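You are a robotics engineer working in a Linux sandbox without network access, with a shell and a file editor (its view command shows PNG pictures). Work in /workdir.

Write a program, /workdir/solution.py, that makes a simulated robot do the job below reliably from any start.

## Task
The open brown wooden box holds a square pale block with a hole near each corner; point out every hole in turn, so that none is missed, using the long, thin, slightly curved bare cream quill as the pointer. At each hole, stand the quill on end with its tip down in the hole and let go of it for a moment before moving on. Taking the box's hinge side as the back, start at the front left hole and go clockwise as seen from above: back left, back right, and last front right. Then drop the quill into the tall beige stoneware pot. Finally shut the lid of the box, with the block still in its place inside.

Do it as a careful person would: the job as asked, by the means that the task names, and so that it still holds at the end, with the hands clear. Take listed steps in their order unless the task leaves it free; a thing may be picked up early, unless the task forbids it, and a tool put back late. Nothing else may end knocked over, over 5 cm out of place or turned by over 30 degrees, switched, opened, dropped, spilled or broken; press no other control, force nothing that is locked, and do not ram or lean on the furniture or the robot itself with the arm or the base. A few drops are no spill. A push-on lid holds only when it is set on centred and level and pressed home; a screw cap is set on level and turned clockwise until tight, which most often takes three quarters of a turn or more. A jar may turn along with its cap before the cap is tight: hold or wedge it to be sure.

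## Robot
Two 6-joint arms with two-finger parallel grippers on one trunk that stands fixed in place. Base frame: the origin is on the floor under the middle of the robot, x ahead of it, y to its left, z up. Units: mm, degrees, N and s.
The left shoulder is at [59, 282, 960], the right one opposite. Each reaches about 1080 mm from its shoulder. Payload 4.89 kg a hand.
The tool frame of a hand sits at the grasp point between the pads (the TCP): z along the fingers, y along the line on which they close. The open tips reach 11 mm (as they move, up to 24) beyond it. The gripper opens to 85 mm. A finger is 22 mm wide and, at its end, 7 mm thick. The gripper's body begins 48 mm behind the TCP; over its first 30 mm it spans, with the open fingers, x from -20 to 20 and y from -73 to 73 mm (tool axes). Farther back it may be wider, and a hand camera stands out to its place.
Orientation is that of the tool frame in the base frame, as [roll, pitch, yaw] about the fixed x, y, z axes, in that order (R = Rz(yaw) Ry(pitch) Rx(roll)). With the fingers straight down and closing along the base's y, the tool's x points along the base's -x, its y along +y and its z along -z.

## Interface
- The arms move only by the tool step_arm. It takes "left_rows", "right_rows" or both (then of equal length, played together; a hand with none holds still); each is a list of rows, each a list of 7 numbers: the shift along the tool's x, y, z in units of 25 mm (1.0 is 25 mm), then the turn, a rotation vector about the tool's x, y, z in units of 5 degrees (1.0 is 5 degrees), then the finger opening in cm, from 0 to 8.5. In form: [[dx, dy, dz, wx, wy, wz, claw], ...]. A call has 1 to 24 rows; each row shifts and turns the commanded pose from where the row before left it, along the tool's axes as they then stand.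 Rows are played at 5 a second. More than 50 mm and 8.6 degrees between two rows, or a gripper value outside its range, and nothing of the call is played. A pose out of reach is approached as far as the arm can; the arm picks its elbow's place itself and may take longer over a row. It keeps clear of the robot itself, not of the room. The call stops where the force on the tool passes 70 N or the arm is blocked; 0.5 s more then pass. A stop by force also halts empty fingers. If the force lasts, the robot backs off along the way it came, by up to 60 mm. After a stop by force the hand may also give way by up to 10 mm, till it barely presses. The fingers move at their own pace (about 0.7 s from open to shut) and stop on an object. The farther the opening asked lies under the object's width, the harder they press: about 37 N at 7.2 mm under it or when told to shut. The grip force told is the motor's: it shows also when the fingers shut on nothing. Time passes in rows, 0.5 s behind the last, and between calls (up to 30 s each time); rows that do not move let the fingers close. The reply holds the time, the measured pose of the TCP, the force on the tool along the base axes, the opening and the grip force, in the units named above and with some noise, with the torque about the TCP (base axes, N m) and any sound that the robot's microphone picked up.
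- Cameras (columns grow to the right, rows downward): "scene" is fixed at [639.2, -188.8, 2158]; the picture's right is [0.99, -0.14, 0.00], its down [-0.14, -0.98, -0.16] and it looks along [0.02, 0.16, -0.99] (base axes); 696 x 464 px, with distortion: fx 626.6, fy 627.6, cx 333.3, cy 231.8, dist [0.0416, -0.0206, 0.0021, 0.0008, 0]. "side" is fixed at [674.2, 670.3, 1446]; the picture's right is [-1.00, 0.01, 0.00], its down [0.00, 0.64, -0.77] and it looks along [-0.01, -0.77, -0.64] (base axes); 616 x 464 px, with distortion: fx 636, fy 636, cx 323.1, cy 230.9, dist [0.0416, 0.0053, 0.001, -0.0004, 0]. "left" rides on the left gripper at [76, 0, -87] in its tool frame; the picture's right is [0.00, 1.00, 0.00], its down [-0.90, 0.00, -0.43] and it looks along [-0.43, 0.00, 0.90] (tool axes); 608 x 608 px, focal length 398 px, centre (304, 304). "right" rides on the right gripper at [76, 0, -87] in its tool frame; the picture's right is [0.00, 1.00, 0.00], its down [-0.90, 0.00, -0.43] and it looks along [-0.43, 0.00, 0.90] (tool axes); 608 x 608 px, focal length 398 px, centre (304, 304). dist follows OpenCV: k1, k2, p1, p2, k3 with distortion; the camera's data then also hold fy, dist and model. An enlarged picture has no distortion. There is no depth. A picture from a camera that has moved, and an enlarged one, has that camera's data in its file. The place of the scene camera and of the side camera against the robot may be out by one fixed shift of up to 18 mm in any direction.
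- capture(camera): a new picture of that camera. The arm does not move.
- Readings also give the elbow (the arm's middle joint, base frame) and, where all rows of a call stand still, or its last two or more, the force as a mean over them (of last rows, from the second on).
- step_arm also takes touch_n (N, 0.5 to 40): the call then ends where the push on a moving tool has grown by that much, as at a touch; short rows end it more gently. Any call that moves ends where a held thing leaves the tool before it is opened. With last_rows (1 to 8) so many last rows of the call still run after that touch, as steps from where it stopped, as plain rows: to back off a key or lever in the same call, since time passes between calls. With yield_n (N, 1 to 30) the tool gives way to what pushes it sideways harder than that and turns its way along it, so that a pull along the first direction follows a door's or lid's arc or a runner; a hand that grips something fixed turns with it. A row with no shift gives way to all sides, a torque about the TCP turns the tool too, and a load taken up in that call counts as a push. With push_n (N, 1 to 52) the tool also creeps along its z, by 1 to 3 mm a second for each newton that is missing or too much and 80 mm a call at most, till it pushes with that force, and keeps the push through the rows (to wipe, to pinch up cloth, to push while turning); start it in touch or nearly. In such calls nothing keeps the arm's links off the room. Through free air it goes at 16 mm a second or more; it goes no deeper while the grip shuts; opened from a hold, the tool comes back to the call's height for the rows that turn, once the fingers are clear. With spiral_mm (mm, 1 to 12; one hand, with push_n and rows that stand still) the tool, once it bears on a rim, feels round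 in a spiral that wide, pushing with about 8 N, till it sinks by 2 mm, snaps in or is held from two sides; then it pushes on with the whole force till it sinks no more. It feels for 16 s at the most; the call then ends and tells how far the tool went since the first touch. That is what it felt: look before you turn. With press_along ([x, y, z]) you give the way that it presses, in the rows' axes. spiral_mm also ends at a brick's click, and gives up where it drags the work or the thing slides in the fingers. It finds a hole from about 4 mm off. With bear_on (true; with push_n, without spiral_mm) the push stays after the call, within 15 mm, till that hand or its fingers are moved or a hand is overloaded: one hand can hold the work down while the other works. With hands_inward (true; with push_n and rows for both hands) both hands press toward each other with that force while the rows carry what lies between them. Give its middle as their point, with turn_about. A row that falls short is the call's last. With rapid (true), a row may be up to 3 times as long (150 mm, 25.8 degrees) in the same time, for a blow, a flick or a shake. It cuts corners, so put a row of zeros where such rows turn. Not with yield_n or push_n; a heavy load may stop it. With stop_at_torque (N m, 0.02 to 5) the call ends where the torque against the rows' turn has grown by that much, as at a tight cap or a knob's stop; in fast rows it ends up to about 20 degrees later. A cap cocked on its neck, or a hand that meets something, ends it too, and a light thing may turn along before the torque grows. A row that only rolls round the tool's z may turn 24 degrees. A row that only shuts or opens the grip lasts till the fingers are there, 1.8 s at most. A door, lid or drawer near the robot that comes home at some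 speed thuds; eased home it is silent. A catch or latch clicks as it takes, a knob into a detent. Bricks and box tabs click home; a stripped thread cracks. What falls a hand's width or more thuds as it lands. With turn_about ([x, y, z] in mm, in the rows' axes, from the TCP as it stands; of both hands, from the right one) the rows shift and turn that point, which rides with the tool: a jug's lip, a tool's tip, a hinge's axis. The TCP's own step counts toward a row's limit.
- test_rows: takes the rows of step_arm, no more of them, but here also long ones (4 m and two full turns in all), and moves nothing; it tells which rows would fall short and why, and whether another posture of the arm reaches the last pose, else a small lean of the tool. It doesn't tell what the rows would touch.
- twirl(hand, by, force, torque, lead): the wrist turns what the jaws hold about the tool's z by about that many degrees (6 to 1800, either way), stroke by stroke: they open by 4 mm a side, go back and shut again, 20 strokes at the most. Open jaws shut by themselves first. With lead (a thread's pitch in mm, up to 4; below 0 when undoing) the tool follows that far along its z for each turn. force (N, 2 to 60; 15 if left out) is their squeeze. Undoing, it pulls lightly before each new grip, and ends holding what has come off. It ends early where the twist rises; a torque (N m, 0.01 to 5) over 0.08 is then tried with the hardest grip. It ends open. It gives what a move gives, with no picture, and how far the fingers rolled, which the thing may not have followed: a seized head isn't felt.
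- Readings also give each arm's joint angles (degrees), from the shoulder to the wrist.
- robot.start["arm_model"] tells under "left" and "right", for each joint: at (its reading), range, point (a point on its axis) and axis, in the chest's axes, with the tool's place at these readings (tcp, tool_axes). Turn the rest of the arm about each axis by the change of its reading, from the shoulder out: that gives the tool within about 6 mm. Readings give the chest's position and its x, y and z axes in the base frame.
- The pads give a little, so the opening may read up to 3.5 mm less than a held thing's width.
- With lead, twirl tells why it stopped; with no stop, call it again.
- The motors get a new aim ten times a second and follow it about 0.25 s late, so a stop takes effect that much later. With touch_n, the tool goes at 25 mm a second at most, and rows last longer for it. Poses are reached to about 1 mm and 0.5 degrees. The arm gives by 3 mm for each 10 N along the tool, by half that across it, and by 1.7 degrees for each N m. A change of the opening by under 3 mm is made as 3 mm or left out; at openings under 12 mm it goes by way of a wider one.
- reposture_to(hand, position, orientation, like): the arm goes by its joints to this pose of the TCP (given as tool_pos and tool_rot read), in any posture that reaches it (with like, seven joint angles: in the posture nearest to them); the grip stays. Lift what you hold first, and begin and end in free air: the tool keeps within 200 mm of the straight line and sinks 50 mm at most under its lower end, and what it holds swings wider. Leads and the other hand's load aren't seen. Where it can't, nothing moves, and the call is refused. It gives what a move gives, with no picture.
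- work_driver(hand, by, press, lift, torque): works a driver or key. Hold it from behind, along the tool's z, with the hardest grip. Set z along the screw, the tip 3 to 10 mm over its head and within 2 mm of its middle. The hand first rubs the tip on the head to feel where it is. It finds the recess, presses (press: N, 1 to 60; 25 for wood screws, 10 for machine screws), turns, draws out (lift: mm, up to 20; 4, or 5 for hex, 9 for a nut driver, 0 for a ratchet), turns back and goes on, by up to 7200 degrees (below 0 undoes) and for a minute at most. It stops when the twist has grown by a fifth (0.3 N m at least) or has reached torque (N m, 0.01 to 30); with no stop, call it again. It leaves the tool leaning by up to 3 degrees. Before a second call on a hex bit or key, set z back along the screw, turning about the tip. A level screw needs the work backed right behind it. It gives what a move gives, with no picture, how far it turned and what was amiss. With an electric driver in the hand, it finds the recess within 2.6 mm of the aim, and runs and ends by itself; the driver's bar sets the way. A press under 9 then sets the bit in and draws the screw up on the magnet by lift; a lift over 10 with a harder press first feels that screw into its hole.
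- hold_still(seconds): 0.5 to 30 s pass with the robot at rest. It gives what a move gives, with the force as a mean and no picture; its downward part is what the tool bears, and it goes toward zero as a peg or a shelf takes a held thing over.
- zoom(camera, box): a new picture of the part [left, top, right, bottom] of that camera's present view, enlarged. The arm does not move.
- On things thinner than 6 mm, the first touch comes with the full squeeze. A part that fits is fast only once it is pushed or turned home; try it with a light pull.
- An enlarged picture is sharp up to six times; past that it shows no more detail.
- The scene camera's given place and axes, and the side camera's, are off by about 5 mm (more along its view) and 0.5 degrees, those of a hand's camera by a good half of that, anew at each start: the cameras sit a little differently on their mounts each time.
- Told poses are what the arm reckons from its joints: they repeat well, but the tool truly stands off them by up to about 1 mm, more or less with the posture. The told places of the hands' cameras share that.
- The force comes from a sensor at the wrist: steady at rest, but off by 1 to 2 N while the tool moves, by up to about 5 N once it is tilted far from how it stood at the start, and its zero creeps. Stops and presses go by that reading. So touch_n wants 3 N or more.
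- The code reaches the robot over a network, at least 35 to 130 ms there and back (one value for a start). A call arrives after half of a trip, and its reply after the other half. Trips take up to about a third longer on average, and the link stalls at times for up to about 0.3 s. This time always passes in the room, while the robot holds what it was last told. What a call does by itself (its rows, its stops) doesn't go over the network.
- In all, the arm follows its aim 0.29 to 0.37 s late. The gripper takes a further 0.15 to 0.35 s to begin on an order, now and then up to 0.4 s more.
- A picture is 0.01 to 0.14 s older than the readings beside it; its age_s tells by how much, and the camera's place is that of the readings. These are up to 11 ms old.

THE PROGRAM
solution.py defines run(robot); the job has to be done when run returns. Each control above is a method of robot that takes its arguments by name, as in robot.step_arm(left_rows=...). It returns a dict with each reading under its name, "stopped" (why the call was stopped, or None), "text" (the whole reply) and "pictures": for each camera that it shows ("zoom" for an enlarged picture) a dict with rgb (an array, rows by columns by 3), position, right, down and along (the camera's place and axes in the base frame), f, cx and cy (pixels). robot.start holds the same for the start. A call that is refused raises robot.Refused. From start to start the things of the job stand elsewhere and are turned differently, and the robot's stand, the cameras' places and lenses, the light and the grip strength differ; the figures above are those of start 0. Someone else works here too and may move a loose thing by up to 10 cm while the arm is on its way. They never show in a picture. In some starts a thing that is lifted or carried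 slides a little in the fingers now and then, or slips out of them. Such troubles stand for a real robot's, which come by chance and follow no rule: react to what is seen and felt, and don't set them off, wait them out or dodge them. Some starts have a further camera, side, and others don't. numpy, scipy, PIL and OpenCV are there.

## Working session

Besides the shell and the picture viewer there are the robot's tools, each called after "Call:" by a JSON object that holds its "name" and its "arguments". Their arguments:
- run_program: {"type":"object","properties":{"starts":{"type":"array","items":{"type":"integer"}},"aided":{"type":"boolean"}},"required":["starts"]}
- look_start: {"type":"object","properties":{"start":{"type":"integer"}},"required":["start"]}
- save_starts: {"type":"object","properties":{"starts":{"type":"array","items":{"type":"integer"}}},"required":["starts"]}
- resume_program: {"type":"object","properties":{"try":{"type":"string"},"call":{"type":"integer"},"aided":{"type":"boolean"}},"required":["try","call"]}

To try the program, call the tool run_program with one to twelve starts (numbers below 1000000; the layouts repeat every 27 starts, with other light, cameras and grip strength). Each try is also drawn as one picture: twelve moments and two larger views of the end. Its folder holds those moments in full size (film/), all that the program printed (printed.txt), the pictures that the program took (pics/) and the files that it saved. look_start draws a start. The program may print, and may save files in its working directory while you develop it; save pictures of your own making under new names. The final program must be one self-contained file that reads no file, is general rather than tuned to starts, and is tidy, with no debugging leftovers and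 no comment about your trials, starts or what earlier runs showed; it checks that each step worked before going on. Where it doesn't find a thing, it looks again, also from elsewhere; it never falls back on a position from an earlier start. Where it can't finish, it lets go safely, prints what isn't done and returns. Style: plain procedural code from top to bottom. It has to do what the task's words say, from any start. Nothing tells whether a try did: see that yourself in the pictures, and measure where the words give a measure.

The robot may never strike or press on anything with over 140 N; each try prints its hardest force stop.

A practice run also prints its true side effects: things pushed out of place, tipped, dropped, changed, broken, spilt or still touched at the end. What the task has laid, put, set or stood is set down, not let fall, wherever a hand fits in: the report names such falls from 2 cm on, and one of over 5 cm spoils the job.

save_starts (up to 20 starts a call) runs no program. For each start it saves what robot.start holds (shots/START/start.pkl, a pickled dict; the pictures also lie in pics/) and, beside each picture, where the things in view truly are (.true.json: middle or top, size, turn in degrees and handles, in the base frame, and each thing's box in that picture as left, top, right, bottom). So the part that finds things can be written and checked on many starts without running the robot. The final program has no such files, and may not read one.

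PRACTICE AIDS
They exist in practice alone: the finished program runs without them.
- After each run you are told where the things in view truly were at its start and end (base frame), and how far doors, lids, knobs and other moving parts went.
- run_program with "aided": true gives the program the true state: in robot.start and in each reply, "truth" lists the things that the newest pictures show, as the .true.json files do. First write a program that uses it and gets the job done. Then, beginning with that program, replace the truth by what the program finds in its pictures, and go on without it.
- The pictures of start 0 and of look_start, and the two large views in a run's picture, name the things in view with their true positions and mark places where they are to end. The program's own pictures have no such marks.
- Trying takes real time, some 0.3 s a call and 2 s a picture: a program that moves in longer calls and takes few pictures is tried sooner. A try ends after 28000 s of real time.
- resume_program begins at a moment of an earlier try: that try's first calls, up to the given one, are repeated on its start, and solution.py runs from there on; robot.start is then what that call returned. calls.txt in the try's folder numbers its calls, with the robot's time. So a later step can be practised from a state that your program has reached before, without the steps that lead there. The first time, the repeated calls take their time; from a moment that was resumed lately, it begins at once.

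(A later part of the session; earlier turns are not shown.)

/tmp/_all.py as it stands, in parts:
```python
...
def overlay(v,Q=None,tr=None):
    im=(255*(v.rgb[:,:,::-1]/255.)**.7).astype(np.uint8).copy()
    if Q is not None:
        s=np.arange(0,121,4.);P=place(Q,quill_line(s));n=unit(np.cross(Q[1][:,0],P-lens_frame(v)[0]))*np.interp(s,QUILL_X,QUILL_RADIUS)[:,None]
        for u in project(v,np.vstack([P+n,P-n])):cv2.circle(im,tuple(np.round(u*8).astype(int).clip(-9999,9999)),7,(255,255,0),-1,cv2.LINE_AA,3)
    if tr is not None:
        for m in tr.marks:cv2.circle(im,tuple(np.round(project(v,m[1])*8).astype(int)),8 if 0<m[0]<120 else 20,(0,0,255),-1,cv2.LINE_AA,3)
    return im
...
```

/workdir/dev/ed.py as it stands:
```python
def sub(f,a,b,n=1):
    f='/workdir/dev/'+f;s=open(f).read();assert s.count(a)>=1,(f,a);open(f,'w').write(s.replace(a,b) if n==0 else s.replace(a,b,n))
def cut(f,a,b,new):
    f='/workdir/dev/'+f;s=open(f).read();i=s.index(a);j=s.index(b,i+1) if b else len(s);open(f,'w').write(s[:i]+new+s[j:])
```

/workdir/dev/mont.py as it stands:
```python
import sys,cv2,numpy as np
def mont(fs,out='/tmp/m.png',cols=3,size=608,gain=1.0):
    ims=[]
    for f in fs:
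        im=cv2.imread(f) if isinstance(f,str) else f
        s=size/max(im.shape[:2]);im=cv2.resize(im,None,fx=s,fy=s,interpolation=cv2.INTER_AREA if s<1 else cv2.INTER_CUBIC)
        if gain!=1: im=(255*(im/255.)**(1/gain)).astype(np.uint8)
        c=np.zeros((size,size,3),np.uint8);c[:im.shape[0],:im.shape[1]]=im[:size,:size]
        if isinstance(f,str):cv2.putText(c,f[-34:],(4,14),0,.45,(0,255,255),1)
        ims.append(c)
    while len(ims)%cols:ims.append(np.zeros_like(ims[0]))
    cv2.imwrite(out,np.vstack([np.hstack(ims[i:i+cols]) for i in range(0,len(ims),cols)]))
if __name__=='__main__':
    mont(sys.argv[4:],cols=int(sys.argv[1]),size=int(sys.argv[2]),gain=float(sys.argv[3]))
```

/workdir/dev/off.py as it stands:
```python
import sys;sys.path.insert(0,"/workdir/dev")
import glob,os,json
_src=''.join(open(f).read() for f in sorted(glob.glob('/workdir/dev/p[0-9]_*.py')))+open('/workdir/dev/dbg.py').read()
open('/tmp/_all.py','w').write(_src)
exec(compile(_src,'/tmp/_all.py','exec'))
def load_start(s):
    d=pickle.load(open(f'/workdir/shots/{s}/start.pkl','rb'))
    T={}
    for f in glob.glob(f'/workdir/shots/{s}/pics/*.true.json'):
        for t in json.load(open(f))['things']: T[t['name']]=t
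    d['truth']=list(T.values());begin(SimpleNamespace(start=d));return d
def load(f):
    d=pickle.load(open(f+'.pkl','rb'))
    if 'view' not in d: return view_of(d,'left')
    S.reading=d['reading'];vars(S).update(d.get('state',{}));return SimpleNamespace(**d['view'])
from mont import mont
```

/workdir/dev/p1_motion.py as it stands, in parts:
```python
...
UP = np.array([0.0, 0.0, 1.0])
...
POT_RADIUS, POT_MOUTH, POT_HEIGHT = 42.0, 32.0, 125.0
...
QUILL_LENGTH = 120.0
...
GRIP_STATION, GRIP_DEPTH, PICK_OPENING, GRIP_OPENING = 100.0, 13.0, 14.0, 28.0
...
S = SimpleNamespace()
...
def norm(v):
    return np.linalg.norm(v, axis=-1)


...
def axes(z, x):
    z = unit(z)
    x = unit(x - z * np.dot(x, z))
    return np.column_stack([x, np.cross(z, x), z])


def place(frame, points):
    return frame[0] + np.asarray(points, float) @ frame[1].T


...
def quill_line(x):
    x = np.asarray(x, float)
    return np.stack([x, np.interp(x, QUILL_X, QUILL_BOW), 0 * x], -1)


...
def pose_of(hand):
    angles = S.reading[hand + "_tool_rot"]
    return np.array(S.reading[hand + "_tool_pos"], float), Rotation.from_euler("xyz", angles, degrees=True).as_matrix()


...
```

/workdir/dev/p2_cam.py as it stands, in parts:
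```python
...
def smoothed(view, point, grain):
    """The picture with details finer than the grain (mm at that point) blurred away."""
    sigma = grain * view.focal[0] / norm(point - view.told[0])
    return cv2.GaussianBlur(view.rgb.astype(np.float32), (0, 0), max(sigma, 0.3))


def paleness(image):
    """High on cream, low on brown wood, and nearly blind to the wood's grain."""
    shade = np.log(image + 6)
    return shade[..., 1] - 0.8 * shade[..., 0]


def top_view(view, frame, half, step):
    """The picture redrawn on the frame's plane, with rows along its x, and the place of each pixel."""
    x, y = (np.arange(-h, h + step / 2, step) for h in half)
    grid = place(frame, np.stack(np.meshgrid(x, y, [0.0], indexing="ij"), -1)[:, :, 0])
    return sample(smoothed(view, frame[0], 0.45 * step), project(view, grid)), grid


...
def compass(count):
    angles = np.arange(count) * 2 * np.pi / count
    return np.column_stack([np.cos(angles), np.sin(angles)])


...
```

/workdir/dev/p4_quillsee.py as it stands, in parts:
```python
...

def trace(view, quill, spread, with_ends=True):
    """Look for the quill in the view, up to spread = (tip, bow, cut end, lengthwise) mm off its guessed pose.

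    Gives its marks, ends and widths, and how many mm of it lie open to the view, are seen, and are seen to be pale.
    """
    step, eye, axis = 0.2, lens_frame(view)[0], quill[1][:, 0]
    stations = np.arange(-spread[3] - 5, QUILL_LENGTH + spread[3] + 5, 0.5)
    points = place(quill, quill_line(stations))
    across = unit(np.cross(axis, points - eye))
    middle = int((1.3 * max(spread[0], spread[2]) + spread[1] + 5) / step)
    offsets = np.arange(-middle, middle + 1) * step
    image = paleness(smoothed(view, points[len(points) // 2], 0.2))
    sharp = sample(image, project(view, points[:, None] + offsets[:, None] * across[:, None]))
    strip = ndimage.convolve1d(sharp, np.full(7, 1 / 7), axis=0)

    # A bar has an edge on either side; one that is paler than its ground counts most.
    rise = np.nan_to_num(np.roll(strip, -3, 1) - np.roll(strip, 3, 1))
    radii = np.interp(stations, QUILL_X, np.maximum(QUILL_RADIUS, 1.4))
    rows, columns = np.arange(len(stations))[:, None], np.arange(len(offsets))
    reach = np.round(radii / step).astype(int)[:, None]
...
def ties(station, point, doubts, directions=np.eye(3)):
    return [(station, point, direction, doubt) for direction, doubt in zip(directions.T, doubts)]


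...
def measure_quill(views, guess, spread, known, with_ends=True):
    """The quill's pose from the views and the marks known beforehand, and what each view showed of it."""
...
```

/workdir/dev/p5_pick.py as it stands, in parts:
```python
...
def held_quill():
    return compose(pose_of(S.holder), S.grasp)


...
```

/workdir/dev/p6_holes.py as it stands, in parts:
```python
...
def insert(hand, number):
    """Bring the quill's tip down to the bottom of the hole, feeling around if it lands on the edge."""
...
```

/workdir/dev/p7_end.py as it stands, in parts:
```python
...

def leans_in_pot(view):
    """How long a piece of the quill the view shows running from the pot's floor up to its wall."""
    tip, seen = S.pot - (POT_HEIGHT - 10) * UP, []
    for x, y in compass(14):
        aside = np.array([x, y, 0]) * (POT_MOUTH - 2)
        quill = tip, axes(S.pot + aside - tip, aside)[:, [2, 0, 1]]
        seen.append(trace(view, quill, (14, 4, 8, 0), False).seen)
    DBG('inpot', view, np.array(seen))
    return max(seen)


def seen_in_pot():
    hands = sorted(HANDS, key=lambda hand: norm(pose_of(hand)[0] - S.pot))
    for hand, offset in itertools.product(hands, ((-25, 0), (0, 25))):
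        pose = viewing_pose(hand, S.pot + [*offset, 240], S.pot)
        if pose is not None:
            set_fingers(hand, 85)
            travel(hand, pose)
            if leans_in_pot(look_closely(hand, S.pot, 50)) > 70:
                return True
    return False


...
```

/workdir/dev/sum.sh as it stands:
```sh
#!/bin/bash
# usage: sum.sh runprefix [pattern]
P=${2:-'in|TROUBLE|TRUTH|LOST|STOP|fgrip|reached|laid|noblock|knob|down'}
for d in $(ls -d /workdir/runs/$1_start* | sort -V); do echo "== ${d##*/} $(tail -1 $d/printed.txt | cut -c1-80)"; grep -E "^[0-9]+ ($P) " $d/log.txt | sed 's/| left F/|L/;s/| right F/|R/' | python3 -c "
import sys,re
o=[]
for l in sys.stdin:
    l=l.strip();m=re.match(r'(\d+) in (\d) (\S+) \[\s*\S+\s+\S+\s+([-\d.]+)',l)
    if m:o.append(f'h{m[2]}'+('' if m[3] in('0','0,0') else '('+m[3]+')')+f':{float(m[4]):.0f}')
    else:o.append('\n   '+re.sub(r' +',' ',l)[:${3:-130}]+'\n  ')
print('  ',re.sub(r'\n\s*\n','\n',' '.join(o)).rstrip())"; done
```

View /tmp/m.png

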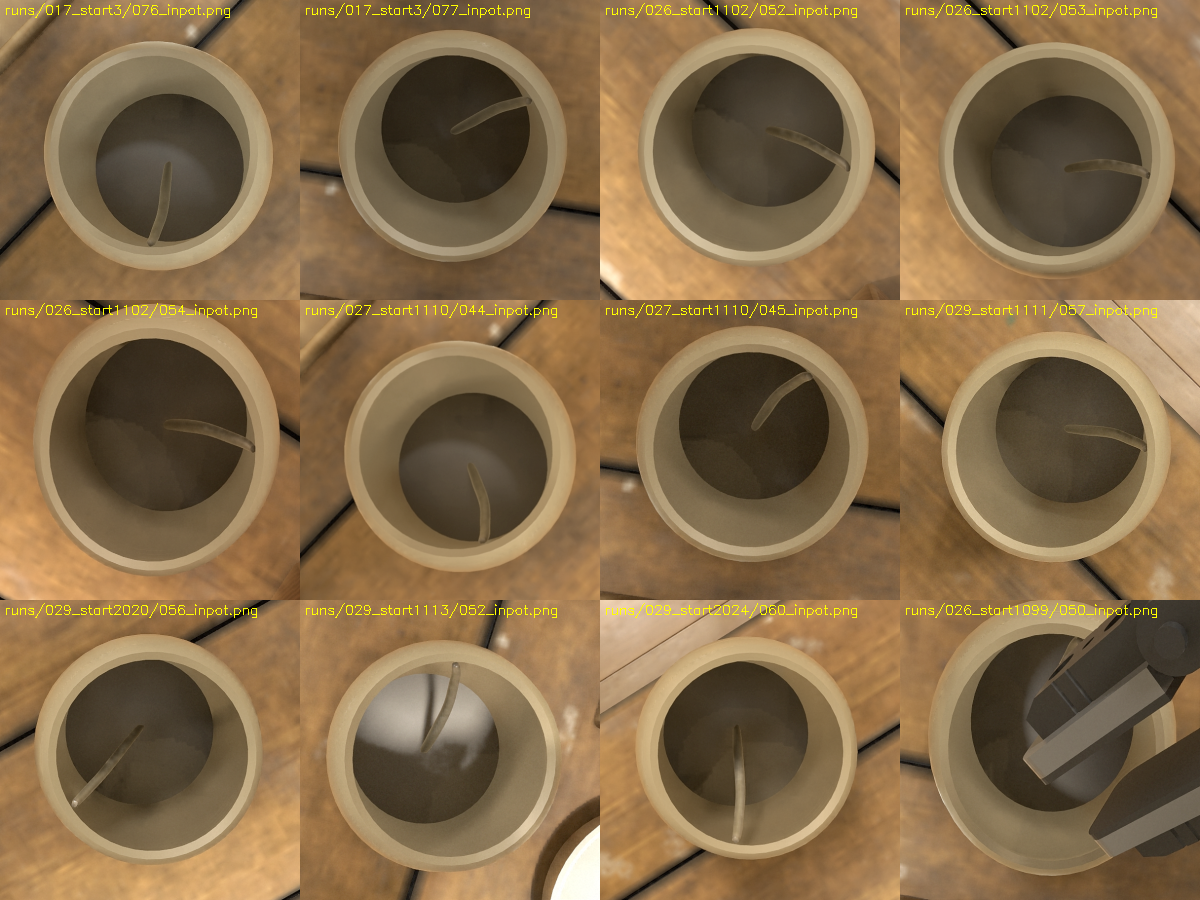

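```bash
cd /workdir; cat > /tmp/e2.py <<'EOF'
import sys; sys.path.insert(0,'dev')
from ed import *
sub('p2_cam.py','''def top_view(view, frame, half, step):''','''def brightness(image):
    return np.log(image.mean(-1) + 8)


def top_view(view, frame, half, step):''')
sub('p4_quillsee.py','def trace(view, quill, spread, with_ends=True):','def trace(view, quill, spread, with_ends=True, tone=paleness):')
sub('p4_quillsee.py','image = paleness(smoothed(view, points[len(points) // 2], 0.2))','image = tone(smoothed(view, points[len(points) // 2], 0.2))')
EOF
python3 /tmp/e2.py; cat > /tmp/t.py <<'EOF'
import sys;sys.path.insert(0,'/workdir/dev')
exec(open('/workdir/dev/off.py').read())
load_start(50020)
for f in sorted(glob.glob('runs/*/*inpot.pkl')):
    v=load(f[:-4])
    out=[]
    for tone in (paleness,lambda im:0.5*brightness(im),lambda im:0.25*brightness(im)):
        tip, seen = S.pot - (POT_HEIGHT - 10) * UP, []
        for x, y in compass(14):
            aside = np.array([x, y, 0]) * (POT_MOUTH - 2)
            quill = tip, axes(S.pot + aside - tip, aside)[:, [2, 0, 1]]
            seen.append(trace(view=v, quill=quill, spread=(14, 4, 8, 0), with_ends=False,tone=tone).seen)
        seen=np.array(seen);k=seen.argmax()
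        out.append('%5.0f %4.0f |'%(seen.max(),np.roll(seen,-k)[4:11].max()))
    print(f[5:-10].ljust(20),*out)
EOF
python3 /tmp/t.py
```

```text
016_start1/053         116    2 |   116    4 |   116    2 |
016_start1/054         114    0 |   116    2 |   114    0 |
016_start2/064         115   30 |   116   22 |   114    6 |
016_start4/061          98    5 |   116    8 |   116    6 |
016_start4/062         110    4 |   116    4 |   113    0 |
016_start6/070          94   22 |   106   63 |    92   16 |
016_start6/071         102   16 |   104   22 |    98   13 |
016_start9/077         110   12 |   116   14 |   112    8 |
017_start10/045        116   15 |   116   22 |   116    3 |
017_start15/048        107   16 |   114   15 |   114    2 |
017_start17/049        116   12 |   116   14 |   116    9 |
017_start3/076          68    5 |   109    8 |    74    0 |
017_start3/077         108   19 |   112   24 |   108    6 |
017_start5/045         116   12 |   116   10 |   116    5 |
017_start8/078         114    6 |   115   14 |   111    3 |
025_start0/100         114   18 |   116   14 |   114    6 |
025_start15/069        116   14 |   116   20 |   116    4 |
025_start5/075         109   19 |   116   19 |   113    3 |
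025_start6/076         106   23 |   114  108 |   106   14 |
025_start7/082          99   15 |    96   14 |    94   12 |
026_start1091/044      114    4 |   115    6 |   110    5 |
026_start1094/047      112   57 |   116   56 |   111   50 |
026_start1096/065      113   10 |   116    8 |   113    4 |
026_start1098/065      109    9 |   114    4 |   114    0 |
026_start1099/050       92   28 |   106   30 |    86   20 |
026_start1101/047      116    6 |   116    8 |   116    6 |
026_start1102/052       60    4 |   105    9 |    84    2 |
026_start1102/053       62    0 |   107    6 |    64    0 |
026_start1102/054      114   14 |   112   11 |   116    2 |
026_start1103/048      116   26 |   116   41 |   116    4 |
026_start1104/044      112   24 |   116   18 |   114    8 |
027_start1092/071      116    0 |   116    2 |   116    0 |
027_start1093/048      116   32 |   116   22 |   116    9 |
027_start1097/055       93    2 |   114    4 |    96    2 |
027_start1100/086      113    6 |   113   44 |   106    6 |
027_start1103/050      116   26 |   116   28 |   116    2 |
027_start1105/047      116    5 |   116    7 |   116    2 |
027_start1106/049       97    3 |   115    4 |   104    4 |
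027_start1107/064      116   10 |   116   22 |   116    4 |
027_start1108/086      116    2 |   116    7 |   116    2 |
027_start1109/044       98    2 |   114    6 |   104    2 |
027_start1110/044       70    0 |   114    2 |    74    0 |
027_start1110/045      116   20 |   116   20 |   116    6 |
029_start1095/051      116    8 |   116    9 |   116    3 |
029_start1111/057       82   20 |   116   12 |    98    3 |
029_start1112/045      116   20 |   116   12 |   116    4 |
029_start1113/052       88   29 |   113   32 |    86   14 |
029_start1114/049      105    8 |   116    9 |   116    3 |
029_start1115/070      112    8 |   116   17 |   114    4 |
029_start1116/052      110    5 |   115    4 |    90    2 |
029_start1117/044       94    3 |   115    6 |    76    0 |
029_start2018/048      109    8 |   114   42 |   105    6 |
029_start2020/056       84    8 |   106   12 |    76    6 |
029_start2022/048      116   32 |   116   28 |   116    8 |
029_start2024/060      114    9 |   116   13 |   112    4 |
```

```bash
cd /workdir; cat > /tmp/e3.py <<'EOF'
import sys; sys.path.insert(0,'dev')
from ed import *
sub('p2_cam.py','''    return np.log(image.mean(-1) + 8)
''','''    return np.log(image.mean(-1) + 8) / 2
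''')
sub('p7_end.py' if 'leans_in_pot' in open('dev/p7_end.py').read() else 'p6_holes.py','trace(view, quill, (14, 4, 8, 0), False).seen','trace(view, quill, (14, 4, 8, 0), False, brightness).seen')
sub('p7_end.py','S.pot, 50)) > 70','S.pot, 50)) > 80')
EOF
python3 /tmp/e3.py; bash dev/mk.sh; grep -n "brightness" solution.py
```

```text
465:def brightness(image):
1708:        seen.append(trace(view, quill, (14, 4, 8, 0), False, brightness).seen)
```

Call:
{"name": "run_program", "arguments": {"starts": [50020,50021,50023,50047,50048,50050,3001,3002], "aided": true}}

```text
start 50020: the program ran to its end; ended at 425 s after 207 calls; force stops 0; side effects: none; picture: runs/039_start50020/film.png
truly, at the start (base frame, mm): curved long quill middle [721.0, 16.0, 762.0], turned 84.0 degrees; first jig hole top [761.0, 219.0, 771.0], turned -90.0 degrees; third jig hole top [799.0, 219.0, 771.0], turned -90.0 degrees; fourth jig hole top [799.0, 181.0, 771.0], turned -90.0 degrees; second jig hole top [761.0, 181.0, 771.0], turned -90.0 degrees; stoneware feather pot middle [720.0, -250.0, 822.0], turned 4.0 degrees; chair box lid middle [832.0, 200.0, 882.0], turned to 92.1 degrees (shut 0.0, open 105.0)
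truly, at the end (base frame, mm): curved long quill middle [713.0, -235.0, 823.0], turned 107.0 degrees; first jig hole top [759.0, 223.0, 771.0], turned -91.0 degrees; third jig hole top [797.0, 222.0, 771.0], turned -91.0 degrees; fourth jig hole top [796.0, 184.0, 771.0], turned -91.0 degrees; second jig hole top [758.0, 185.0, 771.0], turned -91.0 degrees; stoneware feather pot middle [720.0, -250.0, 822.0], turned 4.0 degrees; chair box lid middle [773.0, 201.0, 835.0], turned to -0.0 degrees (shut 0.0, open 105.0)
truly, parts that move: chair box lid turns from 0 (shut) to 105 (open) degrees: 92.1 at the start, -0 to 93.1 on the way, -0 at the end
Done.

start 50021: the program ran to its end; ended at 365 s after 180 calls; force stops 0; side effects: none; picture: runs/039_start50021/film.png
truly, at the start (base frame, mm): curved long quill middle [638.0, -176.0, 762.0], turned 78.0 degrees; first jig hole top [761.0, 219.0, 771.0], turned -90.0 degrees; third jig hole top [799.0, 219.0, 771.0], turned -90.0 degrees; fourth jig hole top [799.0, 181.0, 771.0], turned -90.0 degrees; second jig hole top [761.0, 181.0, 771.0], turned -90.0 degrees; stoneware feather pot middle [751.0, 44.0, 822.0], turned 51.0 degrees; chair box lid middle [832.0, 200.0, 882.0], turned to 92.1 degrees (shut 0.0, open 105.0); wooden chair box middle [780.0, 200.0, 795.0], turned -90.0 degrees; four-hole leg jig middle [780.0, 200.0, 774.0], turned -90.0 degrees
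truly, at the end (base frame, mm): curved long quill middle [735.0, 50.0, 823.0], turned 148.0 degrees; first jig hole top [758.0, 218.0, 771.0], turned -90.0 degrees; third jig hole top [796.0, 218.0, 771.0], turned -90.0 degrees; fourth jig hole top [796.0, 180.0, 771.0], turned -90.0 degrees; second jig hole top [758.0, 180.0, 771.0], turned -90.0 degrees; stoneware feather pot middle [751.0, 44.0, 822.0], turned 51.0 degrees; chair box lid middle [772.0, 199.0, 835.0], turned to -0.0 degrees (shut 0.0, open 105.0)
truly, parts that move: chair box lid turns from 0 (shut) to 105 (open) degrees: 92.1 at the start, -0 to 93 on the way, -0 at the end
Done.

start 50023: the program ran to its end; ended at 593 s after 300 calls; force stops 0; side effects: none; picture: runs/039_start50023/film.png
truly, at the start (base frame, mm): curved long quill middle [725.0, 125.0, 762.0], turned -58.0 degrees; first jig hole top [811.0, 219.0, 771.0], turned -90.0 degrees; third jig hole top [849.0, 219.0, 771.0], turned -90.0 degrees; fourth jig hole top [849.0, 181.0, 771.0], turned -90.0 degrees; second jig hole top [811.0, 181.0, 771.0], turned -90.0 degrees; stoneware feather pot middle [854.0, -283.0, 822.0], turned -160.0 degrees; chair box lid middle [882.0, 200.0, 882.0], turned to 92.1 degrees (shut 0.0, open 105.0)
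truly, at the end (base frame, mm): curved long quill middle [859.0, -299.0, 823.0], turned -78.0 degrees; first jig hole top [802.0, 216.0, 771.0], turned -89.0 degrees; third jig hole top [840.0, 216.0, 771.0], turned -89.0 degrees; fourth jig hole top [841.0, 178.0, 771.0], turned -89.0 degrees; second jig hole top [803.0, 178.0, 771.0], turned -89.0 degrees; stoneware feather pot middle [854.0, -283.0, 822.0], turned -160.0 degrees; chair box lid middle [821.0, 200.0, 835.0], turned to -0.0 degrees (shut 0.0, open 105.0)
truly, parts that move: chair box lid turns from 0 (shut) to 105 (open) degrees: 92.1 at the start, -0 to 105 on the way, -0 at the end
Trouble: the quill is no longer where it was seen
Trouble: the quill has left the fingers
Done.

start 50047: the program ran to its end; ended at 440 s after 216 calls; force stops 0; side effects: none; picture: runs/039_start50047/film.png
truly, at the start (base frame, mm): curved long quill middle [721.0, 16.0, 762.0], turned 84.0 degrees; first jig hole top [761.0, 219.0, 771.0], turned -90.0 degrees; third jig hole top [799.0, 219.0, 771.0], turned -90.0 degrees; fourth jig hole top [799.0, 181.0, 771.0], turned -90.0 degrees; second jig hole top [761.0, 181.0, 771.0], turned -90.0 degrees; stoneware feather pot middle [720.0, -250.0, 822.0], turned 4.0 degrees; chair box lid middle [832.0, 200.0, 882.0], turned to 92.1 degrees (shut 0.0, open 105.0)
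truly, at the end (base frame, mm): curved long quill middle [722.0, -235.0, 823.0], turned 80.0 degrees; first jig hole top [757.0, 225.0, 771.0], turned -89.0 degrees; third jig hole top [795.0, 225.0, 771.0], turned -89.0 degrees; fourth jig hole top [796.0, 187.0, 771.0], turned -89.0 degrees; second jig hole top [758.0, 187.0, 771.0], turned -89.0 degrees; stoneware feather pot middle [720.0, -250.0, 822.0], turned 4.0 degrees; chair box lid middle [772.0, 201.0, 835.0], turned to -0.0 degrees (shut 0.0, open 105.0)
truly, parts that move: chair box lid turns from 0 (shut) to 105 (open) degrees: 92.1 at the start, -0 to 93.2 on the way, -0 at the end
Done.

start 50048: the program ran to its end; ended at 372 s after 179 calls; force stops 0; side effects: none; picture: runs/039_start50048/film.png
truly, at the start (base frame, mm): curved long quill middle [638.0, -176.0, 762.0], turned 78.0 degrees; first jig hole top [761.0, 219.0, 771.0], turned -90.0 degrees; third jig hole top [799.0, 219.0, 771.0], turned -90.0 degrees; fourth jig hole top [799.0, 181.0, 771.0], turned -90.0 degrees; second jig hole top [761.0, 181.0, 771.0], turned -90.0 degrees; stoneware feather pot middle [751.0, 44.0, 822.0], turned 51.0 degrees; chair box lid middle [832.0, 200.0, 882.0], turned to 92.1 degrees (shut 0.0, open 105.0)
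truly, at the end (base frame, mm): curved long quill middle [736.0, 50.0, 823.0], turned 148.0 degrees; first jig hole top [760.0, 219.0, 771.0], turned -90.0 degrees; third jig hole top [798.0, 218.0, 771.0], turned -90.0 degrees; fourth jig hole top [798.0, 180.0, 771.0], turned -90.0 degrees; second jig hole top [760.0, 181.0, 771.0], turned -90.0 degrees; stoneware feather pot middle [751.0, 44.0, 822.0], turned 51.0 degrees; chair box lid middle [772.0, 198.0, 835.0], turned to -0.0 degrees (shut 0.0, open 105.0)
truly, parts that move: chair box lid turns from 0 (shut) to 105 (open) degrees: 92.1 at the start, 0 to 93 on the way, -0 at the end
Done.

start 50050: the program ran to its end; ended at 390 s after 196 calls; force stops 0; side effects: none; picture: runs/039_start50050/film.png
truly, at the start (base frame, mm): curved long quill middle [725.0, 125.0, 762.0], turned -58.0 degrees; first jig hole top [811.0, 219.0, 771.0], turned -90.0 degrees; third jig hole top [849.0, 219.0, 771.0], turned -90.0 degrees; fourth jig hole top [849.0, 181.0, 771.0], turned -90.0 degrees; second jig hole top [811.0, 181.0, 771.0], turned -90.0 degrees; stoneware feather pot middle [854.0, -283.0, 822.0], turned -160.0 degrees; chair box lid middle [882.0, 200.0, 882.0], turned to 92.1 degrees (shut 0.0, open 105.0)
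truly, at the end (base frame, mm): first jig hole top [807.0, 220.0, 771.0], turned -89.0 degrees; third jig hole top [845.0, 221.0, 771.0], turned -89.0 degrees; fourth jig hole top [845.0, 183.0, 771.0], turned -89.0 degrees; second jig hole top [807.0, 182.0, 771.0], turned -89.0 degrees; stoneware feather pot middle [854.0, -283.0, 822.0], turned -160.0 degrees; chair box lid middle [822.0, 200.0, 835.0], turned to -0.0 degrees (shut 0.0, open 105.0)
truly, parts that move: chair box lid turns from 0 (shut) to 105 (open) degrees: 92.1 at the start, -0 to 93.1 on the way, -0 at the end
Trouble: the quill isn't seen in the pot
Done.

start 3001: the program ran to its end; ended at 532 s after 265 calls; force stops 0; side effects: none; picture: runs/039_start3001/film.png
truly, at the start (base frame, mm): curved long quill middle [839.0, -55.0, 762.0], turned 37.0 degrees; first jig hole top [811.0, 219.0, 771.0], turned -90.0 degrees; third jig hole top [849.0, 219.0, 771.0], turned -90.0 degrees; fourth jig hole top [849.0, 181.0, 771.0], turned -90.0 degrees; second jig hole top [811.0, 181.0, 771.0], turned -90.0 degrees; stoneware feather pot middle [695.0, -189.0, 822.0], turned -69.0 degrees; chair box lid middle [882.0, 200.0, 882.0], turned to 92.1 degrees (shut 0.0, open 105.0)
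truly, at the end (base frame, mm): curved long quill middle [693.0, -205.0, 822.0], turned -98.0 degrees; first jig hole top [805.0, 217.0, 771.0], turned -91.0 degrees; third jig hole top [843.0, 216.0, 771.0], turned -91.0 degrees; fourth jig hole top [843.0, 178.0, 771.0], turned -91.0 degrees; second jig hole top [805.0, 179.0, 771.0], turned -91.0 degrees; stoneware feather pot middle [695.0, -189.0, 822.0], turned -69.0 degrees; chair box lid middle [822.0, 199.0, 835.0], turned to -0.0 degrees (shut 0.0, open 105.0)
truly, parts that move: chair box lid turns from 0 (shut) to 105 (open) degrees: 92.1 at the start, -0 to 93.1 on the way, -0 at the end
Trouble: the quill has left the fingers
Trouble: the quill has left the fingers
Done.

start 3002: the program ran to its end; ended at 818 s after 426 calls; force stops 0; side effects: quill upright curved is still touched; picture: runs/039_start3002/film.png
truly, at the start (base frame, mm): curved long quill middle [682.0, 106.0, 762.0], turned 26.0 degrees; first jig hole top [761.0, 269.0, 771.0], turned -90.0 degrees; third jig hole top [799.0, 269.0, 771.0], turned -90.0 degrees; fourth jig hole top [799.0, 231.0, 771.0], turned -90.0 degrees; second jig hole top [761.0, 231.0, 771.0], turned -90.0 degrees; stoneware feather pot middle [775.0, -81.0, 822.0], turned -115.0 degrees; chair box lid middle [832.0, 250.0, 882.0], turned to 92.1 degrees (shut 0.0, open 105.0)
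truly, at the end (base frame, mm): curved long quill middle [429.0, 476.0, 1101.0], turned 5.0 degrees; first jig hole top [762.0, 264.0, 771.0], turned -87.0 degrees; third jig hole top [800.0, 266.0, 771.0], turned -87.0 degrees; fourth jig hole top [802.0, 228.0, 771.0], turned -87.0 degrees; second jig hole top [764.0, 226.0, 771.0], turned -87.0 degrees; stoneware feather pot middle [775.0, -81.0, 822.0], turned -115.0 degrees; chair box lid middle [845.0, 250.0, 880.0], turned to 105.0 degrees (shut 0.0, open 105.0)
truly, parts that move: chair box lid turns from 0 (shut) to 105 (open) degrees: 92.1 at the start, 92.1 to 105 on the way, 105 at the end
Trouble: stopped in row 23 (left hand): the held thing left the tool; the commanded pose is now the measured one
Trouble: the quill has left the fingers
Trouble: the quill has left the fingers
Trouble: the quill has left the fingers
Trouble: the quill isn't seen in the fingers
Trouble: there is no free place to lay the quill
Trouble: there is no free place to lay the quill
Trouble: there is no free place to lay the quill
Not done (there is no free place to lay the quill): pointing out the back left hole, pointing out the back right hole, pointing out the front right hole, dropping the quill into the pot, shutting the lid.
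Trouble: there is no free place to lay the quill
Trouble: there is no free place to lay the quill
Trouble: there is no free place to lay the quill
The hands couldn't be cleared (there is no free place to lay the quill).
```

```bash
cd /workdir; bash dev/sum.sh 039 'in|TROUBLE|TRUTH|LOST|STOP|fgrip|reached|laid|noblock|drawn|lifted|inpot|press|grip' 120
```

```text
== 039_start3001 Done.
   
   115 grip right (60, 0, 0)
   146 laid [0.12 0.29 0.32] [808.31 -54.72 761.55] |R [0.0, -0.4, 1.1] w 4.4 23.8
   158 grip left (100.0, 20, 0)
   189 LOST left stopped in row 24 (left hand): the held thing left the tool; the commanded pose is now the measured one [ 
   189 TROUBLE point_out the quill has left the fingers
   189 TRUTH ([866.0, 449.0, 762.0], 146.0, 180)
   227 grip left (100.0, 20, 0)
   h0:-12 
   290 drawn [-0.16 -0.52 0. ] 0.3
   h1:-12 
   322 drawn [ 0.87 -0.12 0. ] -0.85
   h2:-13 
   354 drawn [ 0.08 -0.16 0. ] 0.24
   h3:-12 
   385 drawn [-1.15 -0.39 0. ] -0.56
   396 LOST left stopped in row 11 (left hand): the held thing left the tool; the commanded pose is now the measured one [-
   396 TROUBLE drop_in_pot the quill has left the fingers
   396 TRUTH ([780.0, 18.0, 762.0], 110.0, 0)
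   412 grip right (100.0, 20, 0)
   476 inpot 070 [ 10.5 4. 10.5 11.5 12.5 24. 17. 3. 23. 55.5 115.5 93.5 54.5 24. ]
== 039_start3002 The hands couldn't be cleared (there is no free place to lay the quill).
   
   108 grip left (100.0, 15, 0)
   123 grip left (100.0, 20, 0)
   150 TROUBLE point_out stopped in row 23 (left hand): the held thing left the tool; the commanded pose is now the measure
   150 TRUTH ([787.0, 248.0, 785.0], -78.0, 0)
   183 fgrip 0.0
   231 press 5.48 -1.57 10.24 -0.72 |L [-0.2, -0.1, 1.2] w 19.5 0.1
   261 reached [ 0.12 -0.15 2.88] |L [0.0, 0.0, 1.1] w 7.2 0.0
   277 laid [-0.07 -0.41 0.29] [719.44 125.27 760.78] |L [0.1, -0.5, 1.2] w 3.2 26.2
   284 grip left (100.0, 20, 0)
   323 LOST left stopped in row 4 (left hand): the held thing left the tool; the commanded pose is now the measured one [-2
   323 TROUBLE point_out the quill has left the fingers
   323 TRUTH ([783.0, 285.0, 806.0], 42.0, 148)
   356 fgrip 8.94 left [-0.26 41.46 46.2 ] [ 0.38 0.26 -0.89] [-0.65 -0.61 -0.45]
   381 reached [ 1.2 1.79 -2.71] |L [0.7, -0.6, 0.9] w 14.1 0.0
   395 laid [ 0.52 -0. 0.62] [723.96 374.88 768.49] |L [0.4, -0.7, 1.2] w 4.0 27.2
   406 grip left (100.0, 20, 0)
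   434 LOST left stopped in row 22 (left hand): the held thing left the tool; the commanded pose is now the measured one [-
   434 TROUBLE point_out the quill has left the fingers
   434 TRUTH ([777.0, 512.0, 762.0], 148.0, 0)
   473 grip left (100.0, 20, 0)
   517 LOST left stopped in row 22 (left hand): the force on the tool changed by as much as was asked; the commanded pose n
   517 TROUBLE point_out the quill has left the fingers
   517 TRUTH ([799.0, 262.0, 825.0], -10.0, 130)
   550 fgrip 10.09 left [-0.76 16.82 51.31] [ 0.75 -0.04 -0.66] [-0.66 0.05 -0.75]
   567 reached [ 2.92 -0.1 -2.62] |L [1.4, -1.4, 0.3] w 14.1 0.1
   584 laid [-0.25 -0.21 0.4 ] [771.15 410.04 768.96] |L [-0.4, -0.8, 0.2] w 4.5 28.3
   599 grip left (100.0, 20, 0)
   h0:-12 
   668 drawn [-1.38 -0.71 0. ] 1.3
   h1:0 h1(0,-1.5):-1 h1(0,1.5):-2 h1(-1.5,0):-4 h1(0,-9.5):-18 h1(-1.5,0):-17 h1(0,-9.5):-11 h1(-1.5,0):-0 h1(0,-9.5):-12 h1(1.5,0):-1 
   788 TROUBLE point_out the quill isn't seen in the fingers
   788 TRUTH ([730.0, 269.0, 834.0], -2.0, 105)
   791 TROUBLE point_out there is no free place to lay the quill
   791 TRUTH ([730.0, 270.0, 834.0], -2.0, 105)
   794 TROUBLE point_out there is no free place to lay the quill
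   794 TRUTH ([730.0, 270.0, 834.0], -2.0, 105)
   796 TROUBLE point_out there is no free place to lay the quill
   796 TRUTH ([730.0, 270.0, 834.0], -2.0, 105)
   800 TROUBLE put_away there is no free place to lay the quill
   800 TRUTH ([729.0, 270.0, 926.0], -3.0, 105)
   803 TROUBLE put_away there is no free place to lay the quill
   803 TRUTH ([729.0, 270.0, 926.0], -3.0, 105)
   806 TROUBLE put_away there is no free place to lay the quill
   806 TRUTH ([729.0, 270.0, 926.0], -3.0, 105)
== 039_start50020 Done.
   
   114 grip left (60, 0, 0)
   148 laid [-0.29 -0.26 -0.47] [719.68 16.64 761.34] |L [-0.1, -0.3, 0.5] w 4.4 26.0
   167 grip left (100.0, 20, 0)
   h0:-12 
   234 drawn [-0.01 0.53 0. ] -0.5
   h1:-12 
   265 drawn [0.24 0.49 0. ] 0.19
   h2:-12 
   296 drawn [0.28 0.59 0. ] 0.5
   h3:-11 
   327 drawn [0.32 0.59 0. ] 0.11
   362 inpot 053 [ 1. 1. 4. 19. 103.5 114. 33. 6. 6. 8.5 10.5 8. 6.5 1.5]
== 039_start50021 Done.
   
   104 grip left (100.0, 20, 0)
   h0:-12 
   175 drawn [ 1.04 -0.25 0. ] -0.67
   h1:-12 
   205 drawn [0.15 0.17 0. ] -0.1
   h2:-12 
   235 drawn [ 0.98 -0.01 0. ] 0.78
   h3:-12 
   265 drawn [0.24 0.05 0. ] 0.29
   303 inpot 046 [ 1. 2.5 4. 2. 8. 49. 113. 71.5 15.5 4. 4. 5. 7. 0. ]
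== 039_start50023 Done.
   
   116 grip left (100.0, 20, 0)
   128 TROUBLE point_out the quill is no longer where it was seen
   128 TRUTH ([711.0, 50.0, 762.0], -46.0, 0)
   140 grip left (100.0, 20, 0)
   164 LOST left stopped in row 24 (left hand): the held thing left the tool; the commanded pose is now the measured one [-
   164 TROUBLE point_out the quill has left the fingers
   164 TRUTH ([824.0, 194.0, 785.0], -95.0, 180)
   192 fgrip 0.0
   238 press -4.07 -5.98 -3.25 -0.1 |L [0.2, 0.2, 0.8] w 20.0 0.0
   266 reached [ 0.07 -0.05 2.3 ] |L [1.4, -0.1, 0.8] w 6.4 0.0
   282 laid [-0.19 -0.35 0.73] [759.68 49.59 762.42] |L [-0.1, 0.1, 1.0] w 4.1 37.2
   300 grip left (100.0, 20, 0)
   h0:-12 
   366 drawn [-0.73 -0.63 0. ] 0.58
   h1:-12 
   398 drawn [-0.15 -1.45 0. ] -1.04
   h2:-0 h2(0,-1.5):-1 h2(0,1.5):-13 
   446 drawn [-0.27 -0.08 0. ] -0.14
   h3:-12 
   478 drawn [-0.69 -0.91 0. ] 0.12
   510 inpot 085 [20.5 29. 21.5 7.5 0. 0. 0. 0. 20. 31. 35.5 96. 84. 38.5]
== 039_start50047 Done.
   
   120 grip left (60, 0, 0)
   153 laid [-0.36 0.03 -0.28] [718.81 17.32 761.96] |L [-0.3, 0.7, 0.9] w 4.3 41.3
   171 grip left (100.0, 20, 0)
   h0:-12 
   240 drawn [-0.21 1.22 0. ] -0.62
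   h1:-0 h1(0,-1.5):-12 
   280 drawn [0.19 1.53 0. ] 0.55
   h2:-11 
   311 drawn [0.38 1.6 0. ] 1.68
   h3:-12 
   342 drawn [-0.22 1.3 0. ] -0.54
   378 inpot 056 [ 11. 7.5 38.5 114. 115.5 18.5 11.5 3.5 7.5 10. 16.5 7.5 5. 0.5]
== 039_start50048 Done.
   
   105 grip left (100.0, 20, 0)
   h0:-11 
   178 drawn [ 0.32 -0.16 0. ] -0.19
   h1:-12 
   209 drawn [0.89 0.04 0. ] -0.71
   h2:-12 
   240 drawn [1.51 0.33 0. ] 0.61
   h3:-11 
   271 drawn [0.61 0.36 0. ] 0.17
   309 inpot 045 [ 1.5 1.5 3.5 1. 11. 37.5 111.5 62.5 10. 5.5 4. 3.5 3.5 0. ]
== 039_start50050 Done.
   
   114 grip left (100.0, 20, 0)
   126 grip left (100.0, 20, 0)
   130 grip left (100.0, 20, 0)
   h0:-12 
   191 drawn [0.32 0.69 0. ] -0.72
   h1:-12 
   222 drawn [-0.3 0.73 0. ] 0.59
   h2:-12 
   253 drawn [-0.11 0.69 0. ] 0.61
   h3:-12 
   284 drawn [-0.51 -0.18 0. ] -0.27
   316 inpot 049 [ 8. 0. 2.5 7. 5. 2.5 72.5 69.5 12. 16.5 14.5 14.5 8. 4. ]
   321 inpot 050 [ 7. 1.5 8. 11. 0. 0. 79.5 77.5 61. 14. 4.5 6. 6.5 5.5]
   321 TROUBLE drop_in_pot the quill isn't seen in the pot
   321 TRUTH ([837.0, -282.0, 823.0], 173.0, 100)
   326 inpot 054 [ 7. 0. 2.5 7. 4. 7. 82. 74.5 11. 16. 13.5 20.5 5. 18.5]
```

```bash
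cd /workdir; d=runs/039_start3002; awk '$1>=599 && $1<=790' $d/log.txt | sed 's/  */ /g' | cut -c1-200
```

```text
599 over 080
599 ident 081 [763.27 413.73 761.29] -6.65 116.0 116.0 [0.53 0.21] 0.1
599 grip left (100.0, 20, 0)
606 lying 082 [764.19 412.65 761.32] -6.41 116.0 116.0 [120.0, 0.0]
608 lying 083 [764.48 412.75 761.32] -6.44 116.0 116.0 [120.0, 0.0]
617 pinched | left F [-1.4, -0.6, 3.3] w 3.2 26.5
633 grasp 084 085 moved [ 0.33 -0.89 -1.18] pinch [-2.62 0.65 24.53] [(77.5, 81.5), (70.5, 105.5)]
633 tips [0.41 0.74]
637 grasp 086 087 moved [-0.28 -0.56 0.79] pinch [-2.21 0.59 25.31] [(29.5, 55.5), (90.5, 100.0)]
644 in 0 0,0 [ 0.23 -0.54 -12.3 ] | left F [2.6, -2.1, 1.3] w 3.2 26.9
652 stand 088 089 [ 2.65 0.4 -11.77] [-0.27 -0.11 0.96] [(36.0, 56.5, [120.0]), (100.0, 106.5, [120.0])]
652 done pointing out the front left hole 652.0
663 pinched | left F [1.9, -1.6, 0.1] w 3.5 27.7
668 drawn [-1.38 -0.71 0. ] 1.3
670 grasp 090 091 moved [-4.05 -1.4 4.63] pinch [-1.64 0.54 19.69] [(84.0, 84.0), (48.5, 91.5)]
676 in 1 0,0 [-0.52 -0.07 0.04] | left F [1.3, -1.1, 1.6] w 2.4 24.1
679 grasp 092 093 moved [-6.69 0.08 7.69] pinch [-3.6 -0.06 22.12] [(83.0, 83.0), (45.5, 97.5)]
684 in 1 0,-1.5 [-0.57 -1.93 -0.72] | left F [1.8, -0.5, 1.3] w 2.4 24.5
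688 grasp 094 095 moved [-6.69 0.28 6.67] pinch [-7.85 0.84 25.07] [(80.0, 81.5), (36.0, 104.5)]
694 in 1 0,1.5 [-0.16 0.72 -2.18] | left F [1.3, -1.2, 1.4] w 2.4 24.3
697 grasp 096 097 moved [-6.08 0.89 5.72] pinch [-9.15 0.65 27.76] [(48.0, 82.0), (48.5, 115.5)]
703 in 1 -1.5,0 [-2.5 1.27 -4.28] | left F [0.9, -0.9, 1.5] w 2.4 24.2
709 grasp 098 099 moved [-19.01 -1.67 11.16] pinch [-7.11 1.3 24.66] [(30.5, 82.0), (36.5, 102.0)]
709 tips [ 0. 10.16]
714 grasp 100 101 moved [-8.42 4.61 4.15] pinch [-9.65 0.3 23.7 ] [(46.5, 80.0), (43.0, 111.0)]
723 in 1 0,-9.5 [ 0.75 -8.34 -18.27] | left F [0.0, -0.7, 0.4] w 2.4 24.2
733 in 1 -1.5,0 [ -0.82 -1.62 -17.31] | left F [0.5, 0.0, 1.0] w 2.4 25.4
740 grasp 102 103 moved [ 5.07 0.52 -2.68] pinch [-16.55 0.02 25.07] [(37.0, 57.5), (39.0, 115.5)]
740 tips [-6.38 1.23]
744 grasp 104 105 moved [-7.05 -0.46 3.64] pinch [-18.88 0.26 27.42] [(41.0, 55.5), (43.0, 103.0)]
752 in 1 0,-9.5 [ 0.69 -9.73 -10.92] | left F [0.4, -0.8, 1.2] w 2.4 24.8
760 in 1 -1.5,0 [-1.58 0.31 -0.01] | left F [1.1, -0.3, 1.0] w 2.4 24.5
765 grasp 106 107 moved [-14.92 2.19 6.87] pinch [-26.76 0.2 31.34] [(28.5, 38.0), (34.0, 105.0)]
765 tips [ 0. 20.2]
769 grasp 108 109 moved [-5.71 -1.11 2.23] pinch [-34.94 0.16 32.39] [(31.5, 31.5), (44.5, 98.5)]
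777 in 1 0,-9.5 [ 1.12 -9.63 -11.93] | left F [1.1, -0.2, 1.1] w 2.4 24.5
785 in 1 1.5,0 [ 2.01 0.23 -1.02] | left F [1.1, -0.1, 0.8] w 2.4 24.0
788 grasp 110 111 moved [-5.07 -1.35 1.65] pinch [-42.26 -0.21 34.01] [(4.0, 15.5), (54.5, 88.0)]
788 TROUBLE point_out the quill isn't seen in the fingers
788 trouble 112
788 trouble 113
788 trouble 114
788 TRUTH ([730.0, 269.0, 834.0], -2.0, 105)
```

```bash
cd /workdir; d=runs/039_start3002; python3 dev/mont.py 4 400 1.3 $d/088_*.png $d/089_*.png $d/090_*.png $d/091_*.png $d/092_*.png $d/093_*.png $d/094_*.png $d/095_*.png $d/098_*.png $d/099_*.png $d/110_*.png $d/111_*.png
```

```text
(no output)
```

View /tmp/m.png

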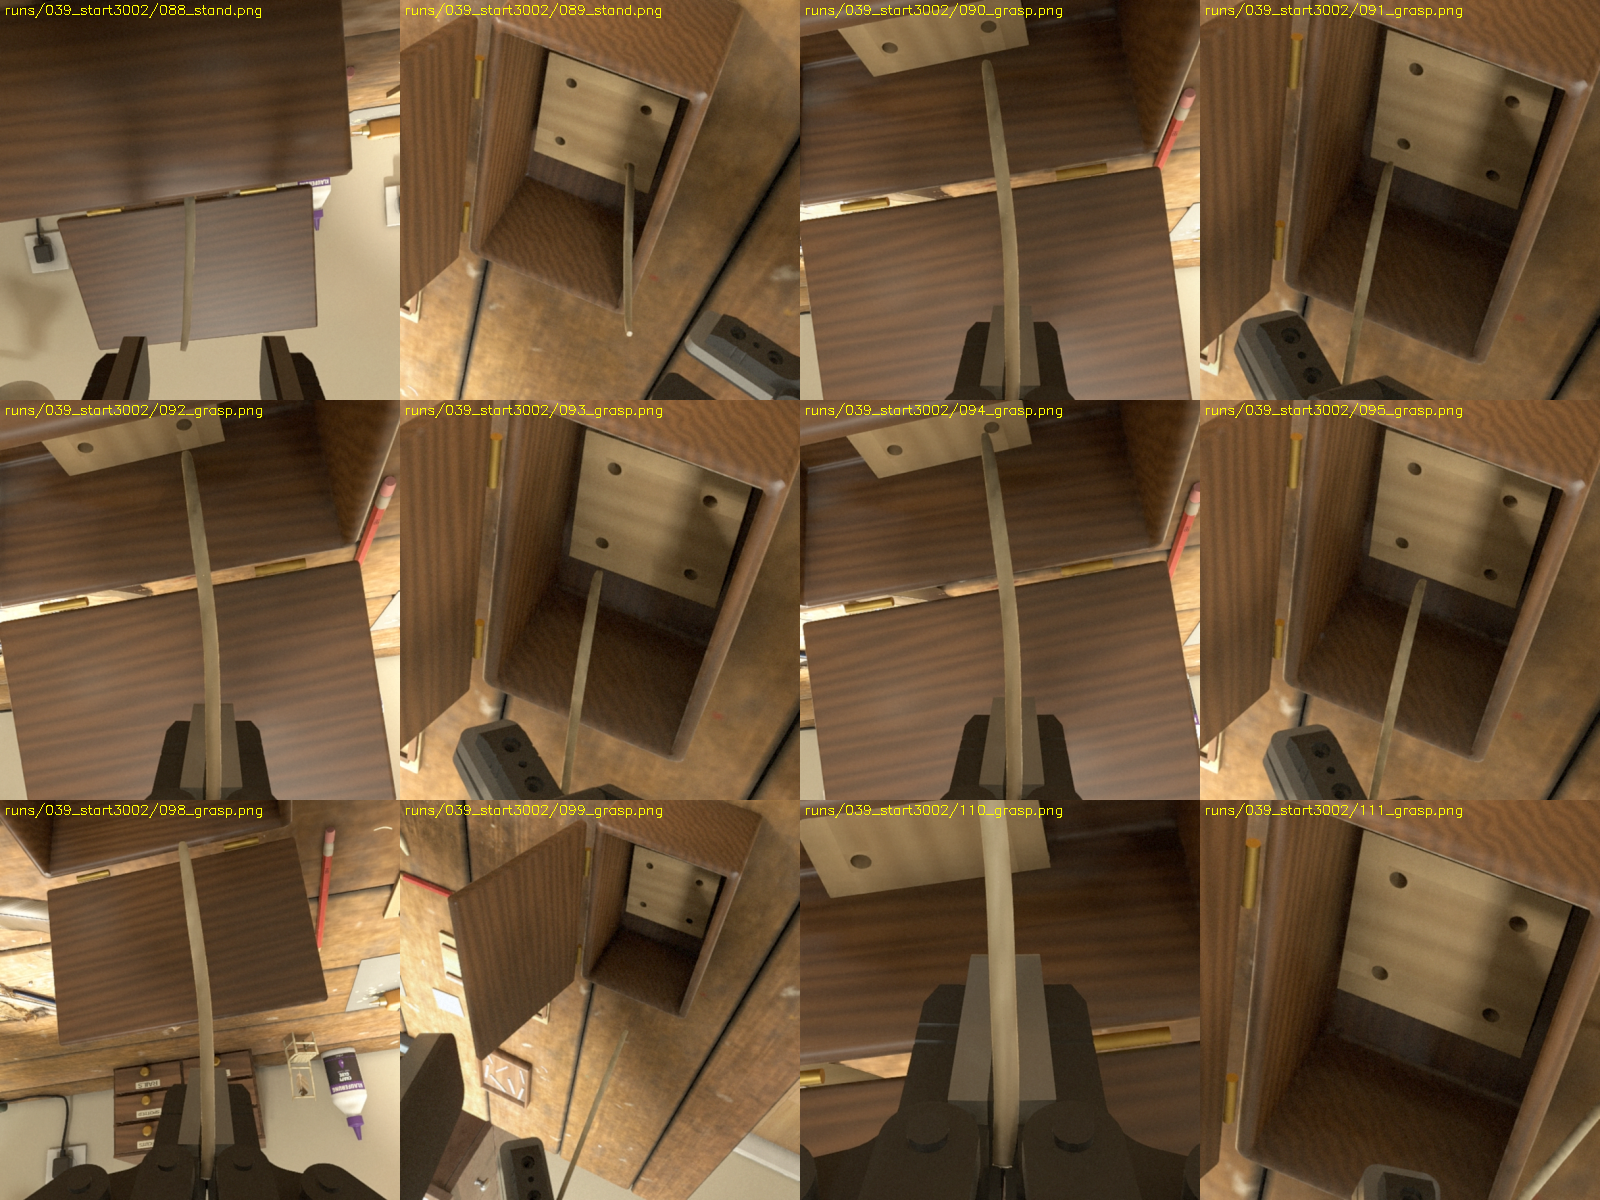

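```bash
cd /workdir; cat > /tmp/t.py <<'EOF'
import sys;sys.path.insert(0,'/workdir/dev')
exec(open('/workdir/dev/off.py').read())
load_start(50020)
d='runs/039_start3002/'
ims=[]
for a,b in (('090','091'),('092','093')):
    views=[load(d+a+'_grasp'),load(d+b+'_grasp')]
    hand='left'
    tool, guess = pose_of(hand), held_quill()
    stations = np.arange(QUILL_LENGTH)
    station = stations[norm(place(S.grasp, quill_line(stations)) - [0, 0, GRIP_DEPTH + 5]).argmin()]
    pinched = place(tool, place(S.grasp, quill_line(station)) * [1, 0, 1])
    known = ties(station, pinched, [6, 2, 6], tool[1]) + [(station, pinched, guess[1][:, 0], 1.0)]
    quill, traces = measure_quill(views, guess, (10,2,4,0), known, False)
    print(station,guess[0]-S.block[0],guess[1],quill[0]-S.block[0],quill[1],sep='\n')
    for v,t in zip(views,traces):
        ims+= [overlay(v,guess,trace(v,guess,(10,2,4,0),False)),overlay(v,quill,t)]
ims=[cv2.resize(i,(400,400),interpolation=cv2.INTER_AREA) if k%4<2 else i for k,i in enumerate(ims)]
cv2.imwrite('/tmp/m.png',np.vstack([np.hstack([ims[2],ims[3]]),np.hstack([ims[6],ims[7]])]))
EOF
python3 /tmp/t.py
```

```text
97.0
[17.17 20.04 15.46]
[[ 0.    0.07 -1.  ]
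 [-0.05  1.    0.07]
 [ 1.    0.05  0.  ]]
[23.19 18.13 15.4 ]
[[-0.    0.24 -0.97]
 [-0.03  0.97  0.24]
 [ 1.    0.03  0.01]]
97.0
[17.17 20.34 15.93]
[[-0.01  0.25 -0.97]
 [-0.05  0.97  0.25]
 [ 1.    0.05 -0.  ]]
[27.33 19.46 16.18]
[[-0.1   0.61 -0.79]
 [-0.05  0.79  0.61]
 [ 0.99  0.09 -0.05]]
```

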